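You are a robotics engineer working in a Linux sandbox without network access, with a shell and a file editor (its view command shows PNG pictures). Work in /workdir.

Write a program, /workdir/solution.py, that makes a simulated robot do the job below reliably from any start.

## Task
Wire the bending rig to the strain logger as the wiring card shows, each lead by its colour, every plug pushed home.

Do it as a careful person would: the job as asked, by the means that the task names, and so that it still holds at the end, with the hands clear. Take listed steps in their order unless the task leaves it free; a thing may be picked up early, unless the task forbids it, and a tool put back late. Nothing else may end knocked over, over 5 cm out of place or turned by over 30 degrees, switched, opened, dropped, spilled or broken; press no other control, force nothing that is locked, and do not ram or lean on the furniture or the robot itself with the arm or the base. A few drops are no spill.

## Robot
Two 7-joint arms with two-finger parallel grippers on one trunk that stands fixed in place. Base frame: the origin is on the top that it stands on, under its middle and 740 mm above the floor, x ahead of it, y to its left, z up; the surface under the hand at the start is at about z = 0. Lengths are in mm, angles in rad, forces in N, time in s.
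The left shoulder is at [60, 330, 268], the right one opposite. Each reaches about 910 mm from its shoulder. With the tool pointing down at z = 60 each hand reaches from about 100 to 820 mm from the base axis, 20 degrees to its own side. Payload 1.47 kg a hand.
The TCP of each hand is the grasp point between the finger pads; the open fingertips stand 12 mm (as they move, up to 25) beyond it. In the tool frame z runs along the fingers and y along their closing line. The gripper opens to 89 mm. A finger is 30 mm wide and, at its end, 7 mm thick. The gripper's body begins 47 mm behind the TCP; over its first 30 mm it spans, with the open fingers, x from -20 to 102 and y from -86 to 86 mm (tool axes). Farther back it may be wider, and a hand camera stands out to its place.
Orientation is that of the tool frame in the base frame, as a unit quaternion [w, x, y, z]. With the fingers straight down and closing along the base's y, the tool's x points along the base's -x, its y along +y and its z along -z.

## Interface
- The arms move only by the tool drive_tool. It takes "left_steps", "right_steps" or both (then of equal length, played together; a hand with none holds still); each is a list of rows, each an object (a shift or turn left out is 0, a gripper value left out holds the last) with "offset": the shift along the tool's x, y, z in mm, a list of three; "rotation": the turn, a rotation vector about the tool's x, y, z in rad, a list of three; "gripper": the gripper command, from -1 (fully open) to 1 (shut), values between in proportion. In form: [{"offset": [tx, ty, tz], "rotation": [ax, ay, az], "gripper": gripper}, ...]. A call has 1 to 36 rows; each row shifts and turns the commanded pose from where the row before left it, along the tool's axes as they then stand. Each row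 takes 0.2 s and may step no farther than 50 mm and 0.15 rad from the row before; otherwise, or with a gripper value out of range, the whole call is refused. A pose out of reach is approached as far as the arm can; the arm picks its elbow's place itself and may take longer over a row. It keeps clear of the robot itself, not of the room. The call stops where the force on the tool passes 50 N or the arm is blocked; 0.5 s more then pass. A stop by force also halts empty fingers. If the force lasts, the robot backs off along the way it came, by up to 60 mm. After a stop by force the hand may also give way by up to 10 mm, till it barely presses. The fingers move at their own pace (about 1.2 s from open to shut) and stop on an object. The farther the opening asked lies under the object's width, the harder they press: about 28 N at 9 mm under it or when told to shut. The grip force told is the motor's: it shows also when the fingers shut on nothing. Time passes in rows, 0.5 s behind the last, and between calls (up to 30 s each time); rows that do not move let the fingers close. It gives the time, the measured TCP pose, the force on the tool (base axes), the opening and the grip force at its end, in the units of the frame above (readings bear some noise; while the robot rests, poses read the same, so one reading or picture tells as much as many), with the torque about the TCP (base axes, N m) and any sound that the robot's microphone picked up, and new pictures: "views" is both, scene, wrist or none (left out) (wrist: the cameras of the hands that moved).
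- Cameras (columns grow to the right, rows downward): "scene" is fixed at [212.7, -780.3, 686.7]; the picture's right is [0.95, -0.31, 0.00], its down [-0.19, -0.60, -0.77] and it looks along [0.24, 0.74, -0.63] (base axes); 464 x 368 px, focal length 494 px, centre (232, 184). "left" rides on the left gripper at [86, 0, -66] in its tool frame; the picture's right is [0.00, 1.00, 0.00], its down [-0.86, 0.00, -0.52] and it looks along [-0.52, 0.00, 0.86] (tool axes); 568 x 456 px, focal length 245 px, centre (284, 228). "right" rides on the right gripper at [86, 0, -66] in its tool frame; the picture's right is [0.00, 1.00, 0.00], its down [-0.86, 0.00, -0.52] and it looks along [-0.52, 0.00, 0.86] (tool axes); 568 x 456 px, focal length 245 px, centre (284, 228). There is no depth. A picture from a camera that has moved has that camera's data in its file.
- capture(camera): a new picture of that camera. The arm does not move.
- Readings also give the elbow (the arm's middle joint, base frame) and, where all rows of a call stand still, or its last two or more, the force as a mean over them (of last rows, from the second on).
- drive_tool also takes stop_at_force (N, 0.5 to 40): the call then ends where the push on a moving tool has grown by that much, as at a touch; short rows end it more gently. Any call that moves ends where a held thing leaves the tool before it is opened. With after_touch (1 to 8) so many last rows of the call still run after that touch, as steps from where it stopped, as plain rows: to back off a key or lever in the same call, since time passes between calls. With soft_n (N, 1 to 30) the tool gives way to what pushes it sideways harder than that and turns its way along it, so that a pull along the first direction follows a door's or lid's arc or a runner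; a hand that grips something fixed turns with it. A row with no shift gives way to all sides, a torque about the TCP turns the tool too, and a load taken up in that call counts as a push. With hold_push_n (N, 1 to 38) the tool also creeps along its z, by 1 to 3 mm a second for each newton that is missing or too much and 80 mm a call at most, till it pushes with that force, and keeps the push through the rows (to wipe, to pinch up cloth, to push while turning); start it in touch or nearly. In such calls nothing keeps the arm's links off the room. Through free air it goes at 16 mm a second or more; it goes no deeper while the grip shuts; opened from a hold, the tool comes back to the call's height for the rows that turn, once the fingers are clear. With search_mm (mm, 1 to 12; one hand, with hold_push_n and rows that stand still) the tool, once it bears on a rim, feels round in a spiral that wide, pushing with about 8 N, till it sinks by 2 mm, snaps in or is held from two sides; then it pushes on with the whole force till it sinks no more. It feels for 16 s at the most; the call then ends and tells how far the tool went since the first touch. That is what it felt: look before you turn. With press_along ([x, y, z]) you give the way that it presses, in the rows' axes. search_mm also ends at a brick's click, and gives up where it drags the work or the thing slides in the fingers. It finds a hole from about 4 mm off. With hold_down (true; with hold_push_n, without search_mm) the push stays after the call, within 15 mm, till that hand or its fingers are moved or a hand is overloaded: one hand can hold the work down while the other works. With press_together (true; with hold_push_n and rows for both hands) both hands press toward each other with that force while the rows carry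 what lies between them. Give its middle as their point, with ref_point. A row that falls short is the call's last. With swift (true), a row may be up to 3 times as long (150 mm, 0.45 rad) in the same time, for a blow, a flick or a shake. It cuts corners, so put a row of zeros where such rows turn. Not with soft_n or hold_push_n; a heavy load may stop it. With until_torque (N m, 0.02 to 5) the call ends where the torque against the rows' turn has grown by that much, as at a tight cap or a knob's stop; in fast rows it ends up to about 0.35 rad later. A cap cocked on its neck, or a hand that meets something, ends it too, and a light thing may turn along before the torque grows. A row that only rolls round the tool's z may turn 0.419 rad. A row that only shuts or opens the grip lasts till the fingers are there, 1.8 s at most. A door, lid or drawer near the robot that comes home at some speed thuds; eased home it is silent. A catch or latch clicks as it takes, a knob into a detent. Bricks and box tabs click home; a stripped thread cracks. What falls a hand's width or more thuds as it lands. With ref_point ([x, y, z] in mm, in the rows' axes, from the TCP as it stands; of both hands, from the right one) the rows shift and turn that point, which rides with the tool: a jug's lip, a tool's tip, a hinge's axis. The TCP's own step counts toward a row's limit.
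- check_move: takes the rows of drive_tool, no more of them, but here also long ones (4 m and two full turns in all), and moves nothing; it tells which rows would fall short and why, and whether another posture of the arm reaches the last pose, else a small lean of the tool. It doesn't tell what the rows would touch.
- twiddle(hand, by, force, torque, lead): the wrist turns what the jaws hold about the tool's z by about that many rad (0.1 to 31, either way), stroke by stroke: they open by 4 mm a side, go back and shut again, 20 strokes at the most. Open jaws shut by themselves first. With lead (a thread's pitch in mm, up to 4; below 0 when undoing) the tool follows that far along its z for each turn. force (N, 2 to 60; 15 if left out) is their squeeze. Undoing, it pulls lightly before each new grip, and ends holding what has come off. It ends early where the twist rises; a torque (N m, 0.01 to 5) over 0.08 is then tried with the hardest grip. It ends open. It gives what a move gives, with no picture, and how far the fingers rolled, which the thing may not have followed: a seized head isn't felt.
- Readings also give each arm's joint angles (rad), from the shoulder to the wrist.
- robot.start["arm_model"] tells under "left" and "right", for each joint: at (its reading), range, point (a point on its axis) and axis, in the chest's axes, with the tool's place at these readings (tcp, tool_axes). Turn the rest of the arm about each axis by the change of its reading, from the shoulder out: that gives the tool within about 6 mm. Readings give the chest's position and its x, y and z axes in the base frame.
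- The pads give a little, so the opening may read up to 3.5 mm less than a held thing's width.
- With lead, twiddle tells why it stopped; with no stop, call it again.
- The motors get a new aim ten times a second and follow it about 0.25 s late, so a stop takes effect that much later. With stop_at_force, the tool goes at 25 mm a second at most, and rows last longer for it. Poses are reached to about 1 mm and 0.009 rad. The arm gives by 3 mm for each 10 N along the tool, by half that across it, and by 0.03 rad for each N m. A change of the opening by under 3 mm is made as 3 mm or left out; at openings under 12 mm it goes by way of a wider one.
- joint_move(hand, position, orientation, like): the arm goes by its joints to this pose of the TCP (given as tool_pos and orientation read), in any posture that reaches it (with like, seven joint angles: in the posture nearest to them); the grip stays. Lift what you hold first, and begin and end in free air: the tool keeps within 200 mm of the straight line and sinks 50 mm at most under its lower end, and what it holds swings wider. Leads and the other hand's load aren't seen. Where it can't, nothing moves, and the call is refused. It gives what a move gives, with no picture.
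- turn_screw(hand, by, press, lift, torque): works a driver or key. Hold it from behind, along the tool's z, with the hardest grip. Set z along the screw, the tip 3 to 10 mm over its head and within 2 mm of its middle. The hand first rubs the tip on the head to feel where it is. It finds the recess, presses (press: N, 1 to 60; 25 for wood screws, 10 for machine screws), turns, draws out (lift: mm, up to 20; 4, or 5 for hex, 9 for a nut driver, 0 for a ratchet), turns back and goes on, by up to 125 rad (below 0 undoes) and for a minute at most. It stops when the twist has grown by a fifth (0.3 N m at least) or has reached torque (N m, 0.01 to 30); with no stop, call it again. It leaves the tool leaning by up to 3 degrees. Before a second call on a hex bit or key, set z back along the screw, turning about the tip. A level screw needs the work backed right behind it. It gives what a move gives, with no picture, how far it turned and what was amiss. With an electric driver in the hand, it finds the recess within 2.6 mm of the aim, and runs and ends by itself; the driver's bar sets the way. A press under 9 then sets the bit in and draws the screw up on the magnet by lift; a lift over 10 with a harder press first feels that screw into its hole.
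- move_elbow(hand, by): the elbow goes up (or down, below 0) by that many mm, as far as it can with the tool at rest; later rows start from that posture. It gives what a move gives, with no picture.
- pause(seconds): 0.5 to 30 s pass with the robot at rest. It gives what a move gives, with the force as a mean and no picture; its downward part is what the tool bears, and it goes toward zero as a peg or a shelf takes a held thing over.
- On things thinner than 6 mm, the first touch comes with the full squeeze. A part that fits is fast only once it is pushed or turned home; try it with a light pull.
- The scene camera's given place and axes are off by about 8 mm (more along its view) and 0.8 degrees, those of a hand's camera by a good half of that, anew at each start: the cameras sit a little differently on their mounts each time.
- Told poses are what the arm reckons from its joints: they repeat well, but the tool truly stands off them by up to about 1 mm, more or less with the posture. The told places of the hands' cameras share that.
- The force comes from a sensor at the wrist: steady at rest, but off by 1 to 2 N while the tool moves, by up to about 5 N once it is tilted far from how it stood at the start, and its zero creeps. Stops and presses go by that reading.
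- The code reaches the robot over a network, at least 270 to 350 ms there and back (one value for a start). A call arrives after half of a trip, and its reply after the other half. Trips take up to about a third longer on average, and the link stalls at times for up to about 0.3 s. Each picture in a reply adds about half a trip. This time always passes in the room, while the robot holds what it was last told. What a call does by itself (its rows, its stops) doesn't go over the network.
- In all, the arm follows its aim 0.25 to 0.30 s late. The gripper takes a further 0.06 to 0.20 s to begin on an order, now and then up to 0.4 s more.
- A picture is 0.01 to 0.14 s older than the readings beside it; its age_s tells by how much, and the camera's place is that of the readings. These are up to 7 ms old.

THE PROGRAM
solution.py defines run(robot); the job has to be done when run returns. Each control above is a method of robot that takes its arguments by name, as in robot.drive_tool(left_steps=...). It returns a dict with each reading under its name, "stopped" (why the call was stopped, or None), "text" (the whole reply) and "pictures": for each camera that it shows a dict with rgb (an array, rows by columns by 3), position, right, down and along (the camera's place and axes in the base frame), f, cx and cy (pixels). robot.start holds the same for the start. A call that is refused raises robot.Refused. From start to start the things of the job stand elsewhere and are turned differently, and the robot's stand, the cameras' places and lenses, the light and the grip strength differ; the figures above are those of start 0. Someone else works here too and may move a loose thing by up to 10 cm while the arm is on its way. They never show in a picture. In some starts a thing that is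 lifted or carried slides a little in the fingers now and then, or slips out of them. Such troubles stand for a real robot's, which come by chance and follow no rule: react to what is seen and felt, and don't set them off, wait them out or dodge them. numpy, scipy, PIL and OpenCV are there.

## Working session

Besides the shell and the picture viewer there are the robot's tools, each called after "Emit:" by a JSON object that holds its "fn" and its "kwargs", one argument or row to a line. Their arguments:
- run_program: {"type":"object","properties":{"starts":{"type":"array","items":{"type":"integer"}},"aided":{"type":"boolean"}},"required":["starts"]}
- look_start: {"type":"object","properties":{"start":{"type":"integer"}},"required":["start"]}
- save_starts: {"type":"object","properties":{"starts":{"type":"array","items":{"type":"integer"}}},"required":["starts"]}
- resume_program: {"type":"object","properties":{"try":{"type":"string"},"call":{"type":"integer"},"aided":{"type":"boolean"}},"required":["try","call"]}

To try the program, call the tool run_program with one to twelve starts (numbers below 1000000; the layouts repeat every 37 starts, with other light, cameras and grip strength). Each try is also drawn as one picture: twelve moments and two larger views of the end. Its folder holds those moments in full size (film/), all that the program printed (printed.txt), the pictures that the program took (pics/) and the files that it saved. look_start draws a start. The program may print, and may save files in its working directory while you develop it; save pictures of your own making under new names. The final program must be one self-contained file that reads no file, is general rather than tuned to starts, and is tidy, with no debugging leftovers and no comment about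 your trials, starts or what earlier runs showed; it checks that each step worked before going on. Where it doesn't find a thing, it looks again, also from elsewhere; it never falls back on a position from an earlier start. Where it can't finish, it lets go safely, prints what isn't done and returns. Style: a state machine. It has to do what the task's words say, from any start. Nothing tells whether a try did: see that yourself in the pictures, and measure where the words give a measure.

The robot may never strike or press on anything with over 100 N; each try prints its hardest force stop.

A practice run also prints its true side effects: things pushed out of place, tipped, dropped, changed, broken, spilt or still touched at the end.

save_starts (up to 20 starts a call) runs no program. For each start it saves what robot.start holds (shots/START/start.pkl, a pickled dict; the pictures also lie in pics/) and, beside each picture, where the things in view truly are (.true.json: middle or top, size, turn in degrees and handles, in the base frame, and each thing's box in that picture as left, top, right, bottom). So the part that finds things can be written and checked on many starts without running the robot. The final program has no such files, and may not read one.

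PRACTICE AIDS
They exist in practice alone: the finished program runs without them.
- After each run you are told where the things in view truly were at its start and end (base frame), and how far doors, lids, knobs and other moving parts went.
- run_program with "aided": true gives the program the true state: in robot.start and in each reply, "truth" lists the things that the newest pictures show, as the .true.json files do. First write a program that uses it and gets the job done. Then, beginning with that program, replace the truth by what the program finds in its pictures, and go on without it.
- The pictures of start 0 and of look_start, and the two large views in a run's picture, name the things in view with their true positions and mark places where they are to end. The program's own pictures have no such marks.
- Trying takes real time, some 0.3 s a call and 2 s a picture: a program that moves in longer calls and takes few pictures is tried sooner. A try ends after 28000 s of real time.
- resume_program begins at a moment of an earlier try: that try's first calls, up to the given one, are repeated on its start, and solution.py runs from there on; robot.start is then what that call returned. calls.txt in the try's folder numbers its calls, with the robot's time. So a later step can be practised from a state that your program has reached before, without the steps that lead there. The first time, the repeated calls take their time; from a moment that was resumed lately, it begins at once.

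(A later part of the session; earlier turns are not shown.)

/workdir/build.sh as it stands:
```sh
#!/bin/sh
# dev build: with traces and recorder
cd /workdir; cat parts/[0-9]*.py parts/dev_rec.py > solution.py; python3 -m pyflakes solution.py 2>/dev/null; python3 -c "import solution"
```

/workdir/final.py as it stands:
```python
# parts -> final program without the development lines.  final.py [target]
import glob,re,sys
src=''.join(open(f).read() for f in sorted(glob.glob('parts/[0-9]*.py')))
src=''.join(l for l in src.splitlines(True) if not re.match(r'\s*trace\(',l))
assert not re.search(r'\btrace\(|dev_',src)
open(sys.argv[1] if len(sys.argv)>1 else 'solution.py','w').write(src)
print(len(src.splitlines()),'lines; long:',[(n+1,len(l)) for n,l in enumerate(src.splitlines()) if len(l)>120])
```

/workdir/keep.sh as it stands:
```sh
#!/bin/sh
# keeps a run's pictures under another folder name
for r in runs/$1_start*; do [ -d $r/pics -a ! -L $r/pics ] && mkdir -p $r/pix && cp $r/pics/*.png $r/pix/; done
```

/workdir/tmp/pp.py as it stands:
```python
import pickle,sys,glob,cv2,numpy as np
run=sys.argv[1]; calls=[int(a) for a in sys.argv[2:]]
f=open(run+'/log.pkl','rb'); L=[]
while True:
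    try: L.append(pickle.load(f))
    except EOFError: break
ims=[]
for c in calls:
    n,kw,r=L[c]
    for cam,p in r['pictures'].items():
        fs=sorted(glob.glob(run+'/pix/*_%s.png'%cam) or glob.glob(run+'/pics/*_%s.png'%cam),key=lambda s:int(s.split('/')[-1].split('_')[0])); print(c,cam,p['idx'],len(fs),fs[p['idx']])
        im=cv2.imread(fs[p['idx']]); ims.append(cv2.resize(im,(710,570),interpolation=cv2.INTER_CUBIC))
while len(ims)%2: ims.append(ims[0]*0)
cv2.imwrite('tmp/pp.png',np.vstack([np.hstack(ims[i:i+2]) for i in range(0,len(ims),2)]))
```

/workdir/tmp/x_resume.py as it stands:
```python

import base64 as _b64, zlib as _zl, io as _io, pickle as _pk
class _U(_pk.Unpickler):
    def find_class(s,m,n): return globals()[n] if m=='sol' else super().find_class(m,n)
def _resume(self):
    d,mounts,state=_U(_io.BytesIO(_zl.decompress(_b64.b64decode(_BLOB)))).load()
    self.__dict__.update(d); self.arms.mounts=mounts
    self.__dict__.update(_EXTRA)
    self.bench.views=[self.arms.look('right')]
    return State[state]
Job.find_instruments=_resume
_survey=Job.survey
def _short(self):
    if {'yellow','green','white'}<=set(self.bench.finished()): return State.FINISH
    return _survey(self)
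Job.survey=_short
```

```bash
cd /workdir; ./keep.sh 047; python3 final.py; grep -v -E "PIC survey|\] (feel|  seat|fit|  step|heard|gap|tilt|elbow)|STATE (SURVEY|CHOOSE|CARRY|INSERT)" runs/047_start911551/out.txt | cut -c1-170 | grep -v -E "seen (red|blue|orange)"
```

```text
2161 lines; long: []
[0 0] STATE FIND_INSTRUMENTS
[1 0] STATE HOIST
[2 1260] INTERRUPTED stopped in row 20 (left hand): the force on the tool changed by as much as was asked; the commanded pose now lies on the row's line, as far along as 
[3 1260] PIC hoisted left [172.2  50.  563.8] [ 2.9 -0.1 -6.4] 
[3 1260] KNOT ['yellow', 'yellow'] [('green', 'left'), ('green', 'right')]
[8 1302] STATE UNPLUG
[10 1306] PIC press green right -0.25
[17 1325] STEADY 55 [ 0.6  0.7 -0.7] [-7.9  5.6 24. ]
[27 1340] UNPLUGGED green right 13.7
[27 1340] STATE PUT_DOWN
[33 1368] STATE UNPLUG
[35 1371] PIC press green left -0.25
[47 1391] UNPLUGGED green left 13.7
[47 1391] STATE HOIST
[52 1428] PIC peak left [170.1  10.8 719.8] [ 0.6 -0.2 -0.2] 
[54 1436] PIC hoisted left [170.2  49.4 570.7] [-0.1 -0.5 -0.7] 
[66 1489] seen yellow [(302, 446, 54, 69), (234, 21, -141, 80)]
[66 1489] seen green [(336, 436, 70, 67), (201, 48, -22, 78)]
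[66 1489] lead yellow ygobr
[68 1489] choose yellow right ('right', 20, 1.87) 226.53
[71 1489] shift options yellow right 56 [('ends', 'r', 'r', 1.0, 1.7), ('cord', 'r', 'r', 2.7, -0.3), ('ends', 'l', 'l', 1.1, -1.1)]
[71 1489] STATE SHIFT
[73 1499] PIC close yellow right [(array([ 1.5, -2.8]), -10, 78), (array([43.2, 23.3]), -28, 44)]
[75 1506] down yellow right ends cost 1.07 touched True off [-0.7 -0.1  2.8] [0.5 0.8 2.9]
[78 1511] shift by [-27.5 -20.    0. ] from [233.5  17.6  37. ] lift 14.0
[89 1536] seen yellow [(305, 443, 57, 64), (212, 1, -148, 79)]
[89 1536] seen green [(336, 437, 70, 66), (201, 48, -22, 79)]
[89 1536] lead yellow ygobr
[91 1536] choose yellow left ('left', 23, 1.24) 191.33
[94 1536] shift options yellow left 19 [('ends', 'l', 'l', 1.4, 0.6), ('cord', 'l', 'l', 2.1, -0.2), ('ends', 'r', 'r', 1.1, -1.3)]
[94 1536] STATE SHIFT
[96 1546] PIC close yellow left [(array([-0.4, -0.6]), 0, 72)]
[98 1553] down yellow left ends cost 1.18 touched True off [0.3 0.3 1. ] [-0.2 -1.   0.5]
[101 1557] shift by [-19.4  14.1   0. ] from [305.1 442.4  36. ] lift 14.0
[112 1584] seen yellow [(290, 454, 50, 70), (221, 5, -139, 85)]
[112 1584] seen green [(336, 436, 70, 67), (201, 48, -22, 78)]
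[112 1584] lead yellow ygobr
[114 1584] choose yellow right ('right', 20, 1.22) 237.28
[114 1584] choose yellow left ('left', 26, 0.0) 210.07
[114 1584] STATE PICK
[116 1592] PIC close yellow right [(array([-0.5, -1.4]), -3, 79)]
[118 1598] down yellow right barrel cost 0.97 touched True off [ 0.8 -0.1  3. ] [ 0.2 -0.2  2.3]
[122 1603] PIC close yellow left [(array([ 0.4, -5. ]), -5, 58)]
[124 1610] down yellow left barrel cost 0.0 touched True off [-0.4 -0.6 -0.2] [ 0.  -0.5 -0.3]
[134 1630] PIC held yellow right track True [-0.4  0.2  0. ] hold [-7.4 -0.  23.2] seen [-7.1  0.1 23.2] 6.48 0.64 gap 14.1 
[149 1656] INSERTED yellow right True [-3.9  1.1 -6.6]
[153 1661] PIC held yellow left track True [ 0.2 -0.2  0. ] hold [-7.6  0.  20.7] seen [-7.6 -0.2 21.1] 4.23 0.57 gap 14.1 
[166 1682] INSERTED yellow left True [-2.   1.3 -6.6]
[174 1695] seen green [(379, 338, 134, 72), (199, 50, -29, 79)]
[174 1695] lead green gobr
[176 1695] choose green left ('left', 30, 1.3) 90.2
[179 1695] shift options green left 36 [('ends', 'l', 'l', 1.0, 1.1), ('cord', 'l', 'l', 2.3, -0.3), ('ends', 'r', 'r', 1.1, 0.2)]
[179 1695] STATE SHIFT
[181 1704] PIC close green left [(array([ 0.9, -0.5]), 0, 75)]
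[183 1711] down green left ends cost 1.02 touched True off [ 0.6 -0.2  0.5] [ 0.1 -0.7 -0.1]
[186 1715] shift by [-19.4  14.1   0. ] from [380.5 337.9  35.9] lift 14.0
[197 1740] seen green [(361, 352, 138, 75), (200, 50, -32, 80)]
[197 1740] lead green gobr
[199 1740] choose green right ('right', 26, 0.0) 261.92
[199 1740] choose green left ('left', 26, 0.0) 107.71
[199 1740] STATE PICK
[201 1748] PIC close green right [(array([2.3, 0.2]), -11, 47)]
[203 1755] down green right barrel cost 0.0 touched True off [-0.4  0.3 -0.5] [0.5 0.  1.5]
[207 1759] PIC close green left [(array([0.7, 0.3]), -1, 63)]
[209 1766] down green left barrel cost 0.0 touched True off [-0.  -0.2  0.1] [-0.3 -0.4  0.1]
[219 1787] PIC held green right track True [ 0.3 -0.3  0. ] hold [-7.6 -0.  20.5] seen [-7.4 -0.  19.9] 13.46 0.57 gap 13.7 
[231 1807] INSERTED green right True [-2.3  2.6 -4.3]
[235 1813] PIC held green left track True [0.2 0.3 0. ] hold [-7.  -0.  20.8] seen [-7.1 -0.  21.2] 2.88 0.57 gap 13.7 
[248 1834] INSERTED green left True [-3.8  0.8 -2.1]
[250 1838] STATE FINISH
[251 1841] END real 1675 cpu 33
```

```bash
cd /workdir && cp -r parts tmp/parts_047; cp solution.py tmp/final_047.py; awk -F'[][ ]' '$2>188 && $2<300' runs/046_start550768/out.txt | grep -v -E "PIC survey|STATE|seen (red|orange|green|white)" | cut -c1-200 | head -60; echo; awk -F'[][ ]' '$2>436 && $2<462 || $2>574 && $2<607' runs/046_start574161/out.txt | grep -v -E "PIC survey|STATE|seen (red|orange|green|blue)" | cut -c1-200
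```

```text
[190 347] seen yellow [(292, 182, 97, 77), (330, -343, -83, 85)]
[190 347] lead yellow ywgro
[192 347] choose yellow right ('right', 26, 0.0) 77.08
[192 347] choose yellow left ('left', 26, 0.23) 90.1
[194 354] PIC close yellow right [(array([0.4, 0.5]), -1, 86)]
[196 361] down yellow right barrel cost 0.0 touched True off [ 0.5 -0.3 -0.3] [-0.2  0.2  0.1]
[198 364] gap 14.1 [-0.3  0.4  0.1] 27.3
[200 366] PIC close yellow left [(array([-0.2,  1. ]), 0, 86)]
[202 373] down yellow left barrel cost 0.0 touched True off [-0.5  0.3 -0.7] [0.3 0.7 1. ]
[204 380] gap 14.1 [-0.1  0.4  2.6] 27.1
[209 386] tilt yellow right 5.0 [ 5.  0. 10.]
[210 386] tilt yellow left 0.0 [ 0. -5.  5.]
[212 392] PIC held yellow right track True [0.2 0.1 0. ] hold [-6.5 -0.  20.8] seen [-6.4  0.4 21. ] 3.7 0.62 gap 14.1 
[212 392] fit yellow False 1.01
[215 400] feel (0, 0) 8.65 [-0.4  0.5 -0.6]
[216 401]   step -0.4 [-4.3  1.3  0. ]
[217 402]   step 2.7 [-3.7  1.8 -0.8]
[219 405]   step 0.2 [-4.1  1.2 -3.3]
[220 407]   step 1.5 [-7.6  1.1 -1.9]
[221 408]   step 2.6 [-11.4  -0.1   0.3]
[222 410] heard snap
[222 410]   step 5.8 [-9.1  0.3 -3.3]
[223 411] INSERTED yellow right True [-0.6 -1.6 -6.2]
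[227 417] PIC held yellow left track True [-0.1 -0.1  0. ] hold [-6.6 -0.  20.6] seen [-5.8  0.4 22. ] 4.88 0.55 gap 13.7 
[227 417] fit yellow False 5.43
[230 424] feel (0, 0) 8.74 [-1.6 -1.5  4.4]
[231 426]   step 1.26 [-5.5 -0.5  6.4]
[232 427] LOST left yellow 2.7
[246 451] seen yellow [(373, 120, 7, 76)]
[246 451] lead yellow ywgro
[246 451] choose yellow left None 13.63
[247 451] shift options yellow left 220 [('cord', 'l', 'l', 2.1, 8.6)]
[251 466] down yellow left cord cost 2.15 touched True off [ 0.6 -0.1  3.7] [0.3 0.1 1.2]
[266 496] seen yellow [(368, 149, 18, 85)]
[266 496] lead yellow ywgro
[267 496] choose yellow left ('left', 30, 1.35) 15.93
[268 496] shift options yellow left 185 [('cord', 'l', 'l', 3.2, -1.2)]
[269 496] shift options white left 42 [('ends', 'l', 'l', 1.0, 5.4)]
[272 507] PIC close white left [(array([  2.2, -57.1]), -140, 42)]
[284 528] seen yellow [(369, 149, 17, 85)]
[284 528] lead yellow ywgro
[285 528] choose yellow left ('left', 30, 1.39) 15.72
[286 528] shift options yellow left 186 [('cord', 'l', 'l', 3.2, -1.1)]
[287 528] shift options white left 59 [('ends', 'l', 'l', 1.0, 5.2)]
[290 544] PIC close white left [(array([ 0.7, -6. ]), 166, 50)]

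[440 960] PIC press green right 7.25
[447 980] STEADY 55 [ 0.5  0.4 -1.1] [-7.4  8.8 24.9]
[448 981]   step 0.3 [-3.6  0.7  0.8]
[449 982]   step 0.49 [-8.6 -0.1  2. ]
[450 984]   step 0.79 [-12.8   0.3   1.3]
[451 986]   step 1.18 [-16.3   0.5   2.4]
[452 987]   step 2.86 [-17.9  -0.4   1.2]
[453 989]   step 2.96 [-21.4   2.    0.9]
[454 990]   step 3.16 [-24.3   0.3   0.8]
[455 992]   step 3.36 [-27.6   1.9   0.1]
[456 993]   step 4.65 [-30.8   1.7  -0.5]
[457 995] heard snap
[457 995] STOP stopped in row 3 (right hand): the force on the tool passed its limit at 50 N (the readings are from after the stop); the commande
[457 995]   step 10.52 [ 0.4 -0.3 -0.3]
[459 999] PRESSED green right True -0.39
[585 1279] seen white [(216, 12, 70, 81)]
[585 1279] lead white wbro
[586 1279] choose white right ('left', 26, 1.5) 247.35
[588 1286] PIC close white left [(array([2.2, 0.4]), -2, 80)]
[590 1294] down white left barrel cost 1.5 touched True off [ 1.1  0.3 -0.5] [-0.1 -1.   0.2]
[592 1297] gap 13.5 [-0.4 -1.   0. ] 27.0
[599 1303] tilt white left 0.0 [ 0. -5.  5.]
[601 1323] INTERRUPTED ['left hand out of reach, approached as far as the arm can: row 12 (row 12: the arm is stretched; short by 14.0 mm and 0.035 rad)']
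[601 1323] SNAG [array([-0.6, -1. , -0.3])] [array([ 357.3, -329.8,  108.5])]
```

```bash
cd /workdir && python3 tmp/pp.py runs/046_start550768 $(grep -E "PIC (close|held) yellow left" runs/046_start550768/out.txt | awk -F'[][ ]' '$2>188 && $2<235 {print $2}') $(grep -E "PIC survey" runs/046_start550768/out.txt | awk -F'[][ ]' '$2>232 {print $2}' | head -2)
```

```text
200 left 23 134 runs/046_start550768/pix/237_left.png
227 left 24 134 runs/046_start550768/pix/267_left.png
236 left 25 134 runs/046_start550768/pix/276_left.png
237 right 25 130 runs/046_start550768/pix/277_right.png
```

View /workdir/tmp/pp.png

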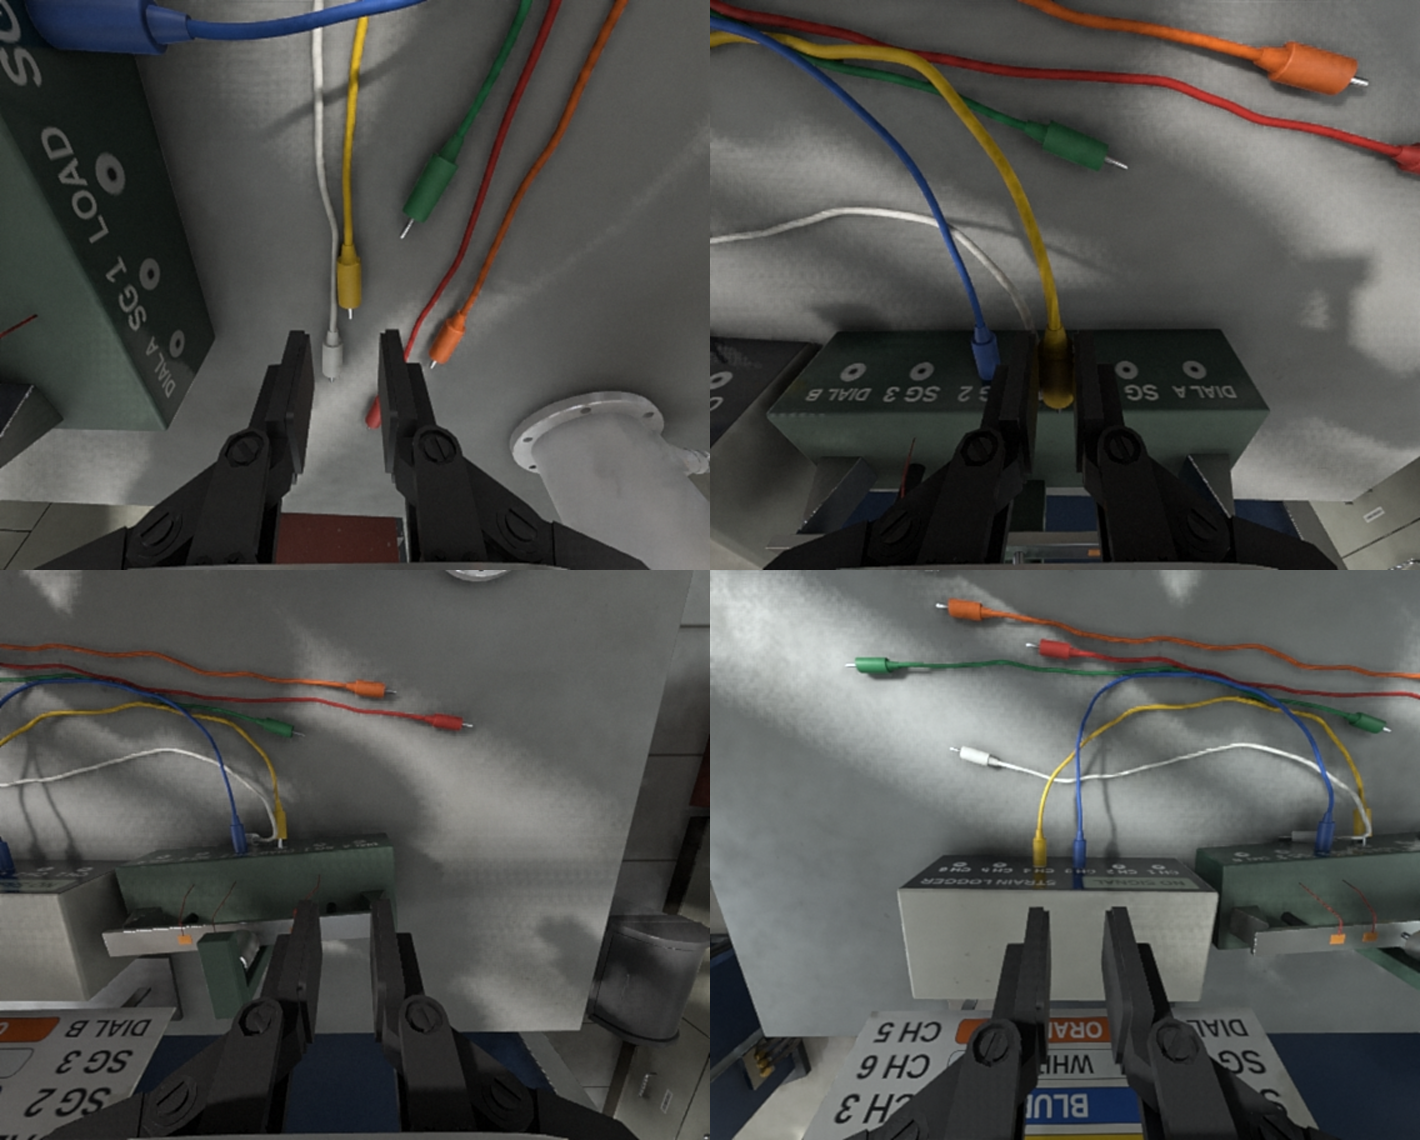

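```bash
cd /workdir && sed -n 1,100p parts/20_view.py; grep -n "def colour_maps" -A48 parts/30_plugs.py; grep -n "def fouled" -A22 parts/30_plugs.py
```

```text
# ---------------------------------------------------------------- pictures

class View:
    """A picture of a hand camera. mount is that camera's error: shift and turn in its own axes."""

    def __init__(self, picture, tool, opening, mount):
        self.rgb = np.asarray(picture["rgb"], np.float32)
        self.told_pos = np.asarray(picture["position"], float)
        self.told_axes = np.column_stack([picture[k] for k in ("right", "down", "along")])
        self.focal = picture["f"]
        self.centre = np.array([picture["cx"], picture["cy"]]) - 0.5
        self.tool, self.opening = tool, opening
        self.set_mount(mount)

    @cached_property
    def colours(self):
        return colour_maps(self.rgb)

    @cached_property
    def other_leads(self):
        """For each colour, 1 where the picture shows a lead of any other colour."""
        masks = {colour: self.colours[colour] > 0.17 for colour in HUES}
        masks["white"] = cv2.morphologyEx(self.colours["white"], cv2.MORPH_TOPHAT, disc(5)) > 0.11
        return {colour: np.any([masks[other] for other in COLOURS if other != colour], axis=0).astype(np.float32)
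                for colour in COLOURS}

    @cached_property
    def glare(self):
        """1 where the table is so bright that nothing white would show on it."""
        return cv2.morphologyEx((self.rgb.min(axis=2) > 240).astype(np.float32), cv2.MORPH_OPEN, disc(12))

    @cached_property
    def shade(self):
        return np.sqrt(self.rgb.mean(axis=2) + 4)

    @cached_property
    def logs(self):
        return blur(np.log(self.rgb + 15), 0.6)

    def set_mount(self, mount):
        self.pos = self.told_pos + self.told_axes @ mount[:3]
        self.axes = self.told_axes @ turn(mount[3:])

    def project(self, points):
        q = (points - self.pos) @ self.axes
        return q[..., :2] / np.maximum(q[..., 2:], 1.0) * self.focal + self.centre

    def grain(self, point):
        """The size of a pixel at that point."""
        return max((point - self.pos) @ self.axes[:, 2], 1.0) / self.focal

    def within(self, pixels):
        return ((pixels >= 0) & (pixels <= np.array(self.rgb.shape[1::-1]) - 1)).all(axis=-1)

    def ray(self, pixels):
        flat = (np.asarray(pixels, float) - self.centre) / self.focal
        return np.concatenate([flat, np.ones_like(flat[..., :1])], axis=-1) @ self.axes.T

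    def sample(self, image, points):
        return read_pixels(image, self.project(points))

    def cover(self, solids, margin):
        """Mask of the pixels that convex solids, given by their corners, take up."""
        mask = np.zeros(self.rgb.shape[:2], np.uint8)
        for corners in solids:
            depth = (corners - self.pos) @ self.axes[:, 2] - 8.0
            ahead, behind = np.flatnonzero(depth > 0), np.flatnonzero(depth <= 0)
            if len(ahead):
                cuts = [corners[i] + (corners[j] - corners[i]) * depth[i] / (depth[i] - depth[j])
                        for i in ahead for j in behind]
                outline = self.project(np.array([*corners[ahead], *cuts]))
                cv2.fillConvexPoly(mask, cv2.convexHull(np.round(outline).astype(np.int32)), 1)
        return cv2.dilate(mask, disc(margin)) > 0

    @cached_property
    def unhidden(self):
        """1 where the hand itself does not fill the picture."""
        solids = [self.tool.to_base(list(itertools.product(*zip(low, high))))
                  for low, high in gripper_blocks(self.opening)[:-2]]
        return (~self.cover(solids, 1)).astype(np.float32)


def disc(radius):
    return cv2.getStructuringElement(cv2.MORPH_ELLIPSE, (2 * radius + 1, 2 * radius + 1))


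def blur(image, sigma):
    return cv2.GaussianBlur(image, (0, 0), sigma)


def read_pixels(image, pixels):
    """Bilinear samples, 0 outside the picture."""
    shape = pixels.shape[:-1]
    grid = np.clip(pixels, -9, 9999).astype(np.float32).reshape(shape[0] if shape else 1, -1, 2)
    return cv2.remap(image, grid, None, cv2.INTER_LINEAR).reshape(shape + image.shape[2:])


def peaks(score, radius, floor, most):
10:def colour_maps(rgb):
11-    """For each lead colour a picture in which that colour stands out bright."""
12-    rgb = blur(rgb, 0.5) + 3
13-    level = rgb.mean(axis=2)
14-    light = 0.45 * np.log(level + 10) - 0.2 * np.log(285 - level)
15-    tint = rgb / level[..., None]
16-    greyish = (np.ptp(tint, axis=2) < 0.3) & (level > 60) & (level < 235)
17-    red, green, blue = np.moveaxis(rgb, 2, 0)
18-    if greyish.any():
19-        rgb = rgb / np.median(tint[greyish], axis=0)
20-    sunlit = red > 250
21-    rgb[sunlit, 0] = rgb[sunlit, :2].max(axis=1)        # red is the first to burn out
22-    hue = (cv2.cvtColor(rgb / 255, cv2.COLOR_RGB2HSV)[..., 0] + 60) % 360 - 60
23-    strength = np.ptp(rgb, axis=2) / (rgb.max(axis=2) + 40)
24-    maps = {colour: strength * ((hue > low) & (hue <= high)) for colour, (low, high) in HUES.items()}
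25-    # In the sun orange pales till it looks like yellow, and both burn out to white; their flanks tell them apart.
26-    pale = sunlit & (blue > 0.63 * green) | (red > 240) & (green > 235) & (blue > 180)
27-    warm = maps["orange"] + maps["yellow"]
28-    yellowish = blur((maps["yellow"] * (blue < 0.68 * green) * (hue > 39)) ** 2 - maps["orange"] ** 2, 5) > 0
29-    for colour, share in (("yellow", yellowish), ("orange", ~yellowish)):
30-        image = np.where(pale, warm * share, maps[colour])
31-        maps[colour] = np.where(pale & share, cv2.morphologyEx(image, cv2.MORPH_CLOSE, disc(7)), image)
32-    plain = cv2.erode(((strength < 0.13) & (level > 50)).astype(np.float32), disc(1))
33-    filling = (blur(light * plain, 4) + 1e-3 * light) / (blur(plain, 4) + 1e-3)
34-    return {**maps, "white": np.where(plain > 0, light, np.minimum(filling, light + 0.25) - 0.02)}
35-
36-
37-@dataclass
38-class Plug:
39-    """The middle of a plug's barrel and the way that its pin points."""
40-    centre: np.ndarray
41-    axis: np.ndarray
42-    score: float = 0.0
43-
44-    @property
45-    def yaw(self):
46-        return np.arctan2(self.axis[1], self.axis[0])
47-
48-    def along(self, distance):
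49-        return self.centre + np.multiply.outer(distance, self.axis)
50-
51-    def distance(self, points):
52-        along = (points - self.centre) @ self.axis
53-        radial = np.linalg.norm(points - self.along(along), axis=-1)
54-        q = np.stack([along, radial], axis=-1)
55-        return np.minimum(block_distance(q, (-BARREL_END, -99), (BARREL_END, PLUG_RADIUS)),
56-                          block_distance(q, (-BOOT_END, -99), (PIN_TIP, 3)))
57-
58-    def corners(self):
237:def fouled(view, colour, plug):
238-    """Whether the cord of another lead lies on a held plug's barrel or hangs on its pin."""
239-    _, sideways, down = view.tool.axes.T
240-    across = np.linspace(-5, 5, 9)[:, None]
241-    barrel, pin = (plug.along(np.arange(*stretch))[:, None] + across * sideways for stretch in ((-14, 14), (16, 29)))
242-    barrel, pin = barrel - np.sqrt(PLUG_RADIUS ** 2 - across ** 2) * down, pin - 3 * down
243-    rgb = view.sample(view.rgb, barrel)
244-    level = rgb.mean(axis=-1)
245-    whitish = (np.ptp(rgb, axis=-1) < 0.22 * rgb.max(axis=-1)) & (level > 1.3 * np.median(level))
246-    shaded = {"yellow": "orange", "orange": "red"}.get(colour)  # as the barrel itself may look between the fingers
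247-    return (colour != "white" and whitish.mean() > 0.15
248-            or any((view.sample(view.colours[hue], part) > 0.22).mean() > share
249-                   for part, share, own in ((barrel, 0.15, (colour, shaded)), (pin, 0.07, (colour,)))
250-                   for hue in HUES if hue not in own))
251-
252-
253-def socketed_plug(view, colour, seat):
254-    """The plug in a socket, which stands out from its seat if it is not home; None if there is none."""
255-    gaps, aside = (grid.ravel() for grid in np.meshgrid(np.arange(-3, 12, 0.25), np.arange(-1.5, 2, 0.5)))
256-    centres = seat.along(-gaps) + np.outer(aside, leftward(seat.yaw))
257-    rims = rim_merit(view, centres, seat.axis)
258-    centre = centres[rims.argmax()]
259-    parts = plug_evidence(view, colour, centre[None], seat.axis[None], 1.2)[0, :8]
```

```bash
cd /workdir
python3 - <<'E'
import glob,random
tried={int(r.split('start')[1].split('_')[0]) for r in glob.glob('runs/*_start*')}
print([s%37 for s in (911551,550768,574161,90093,45,7524,8054,9004,8998)])
random.seed(48)
out=[]
for lay in (19,19,550768%37,574161%37,90093%37,8,7524%37,8054%37,8998%37,1,3,12):
    while True:
        s=random.randrange(100,27000)*37+lay
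        if s not in tried: break
    out.append(s)
print(out)
E
./build.sh
```

```text
[19, 23, 32, 35, 8, 13, 25, 13, 7]
[668313, 386151, 163600, 678908, 866390, 652059, 370161, 965355, 616353, 237319, 869207, 927528]
```

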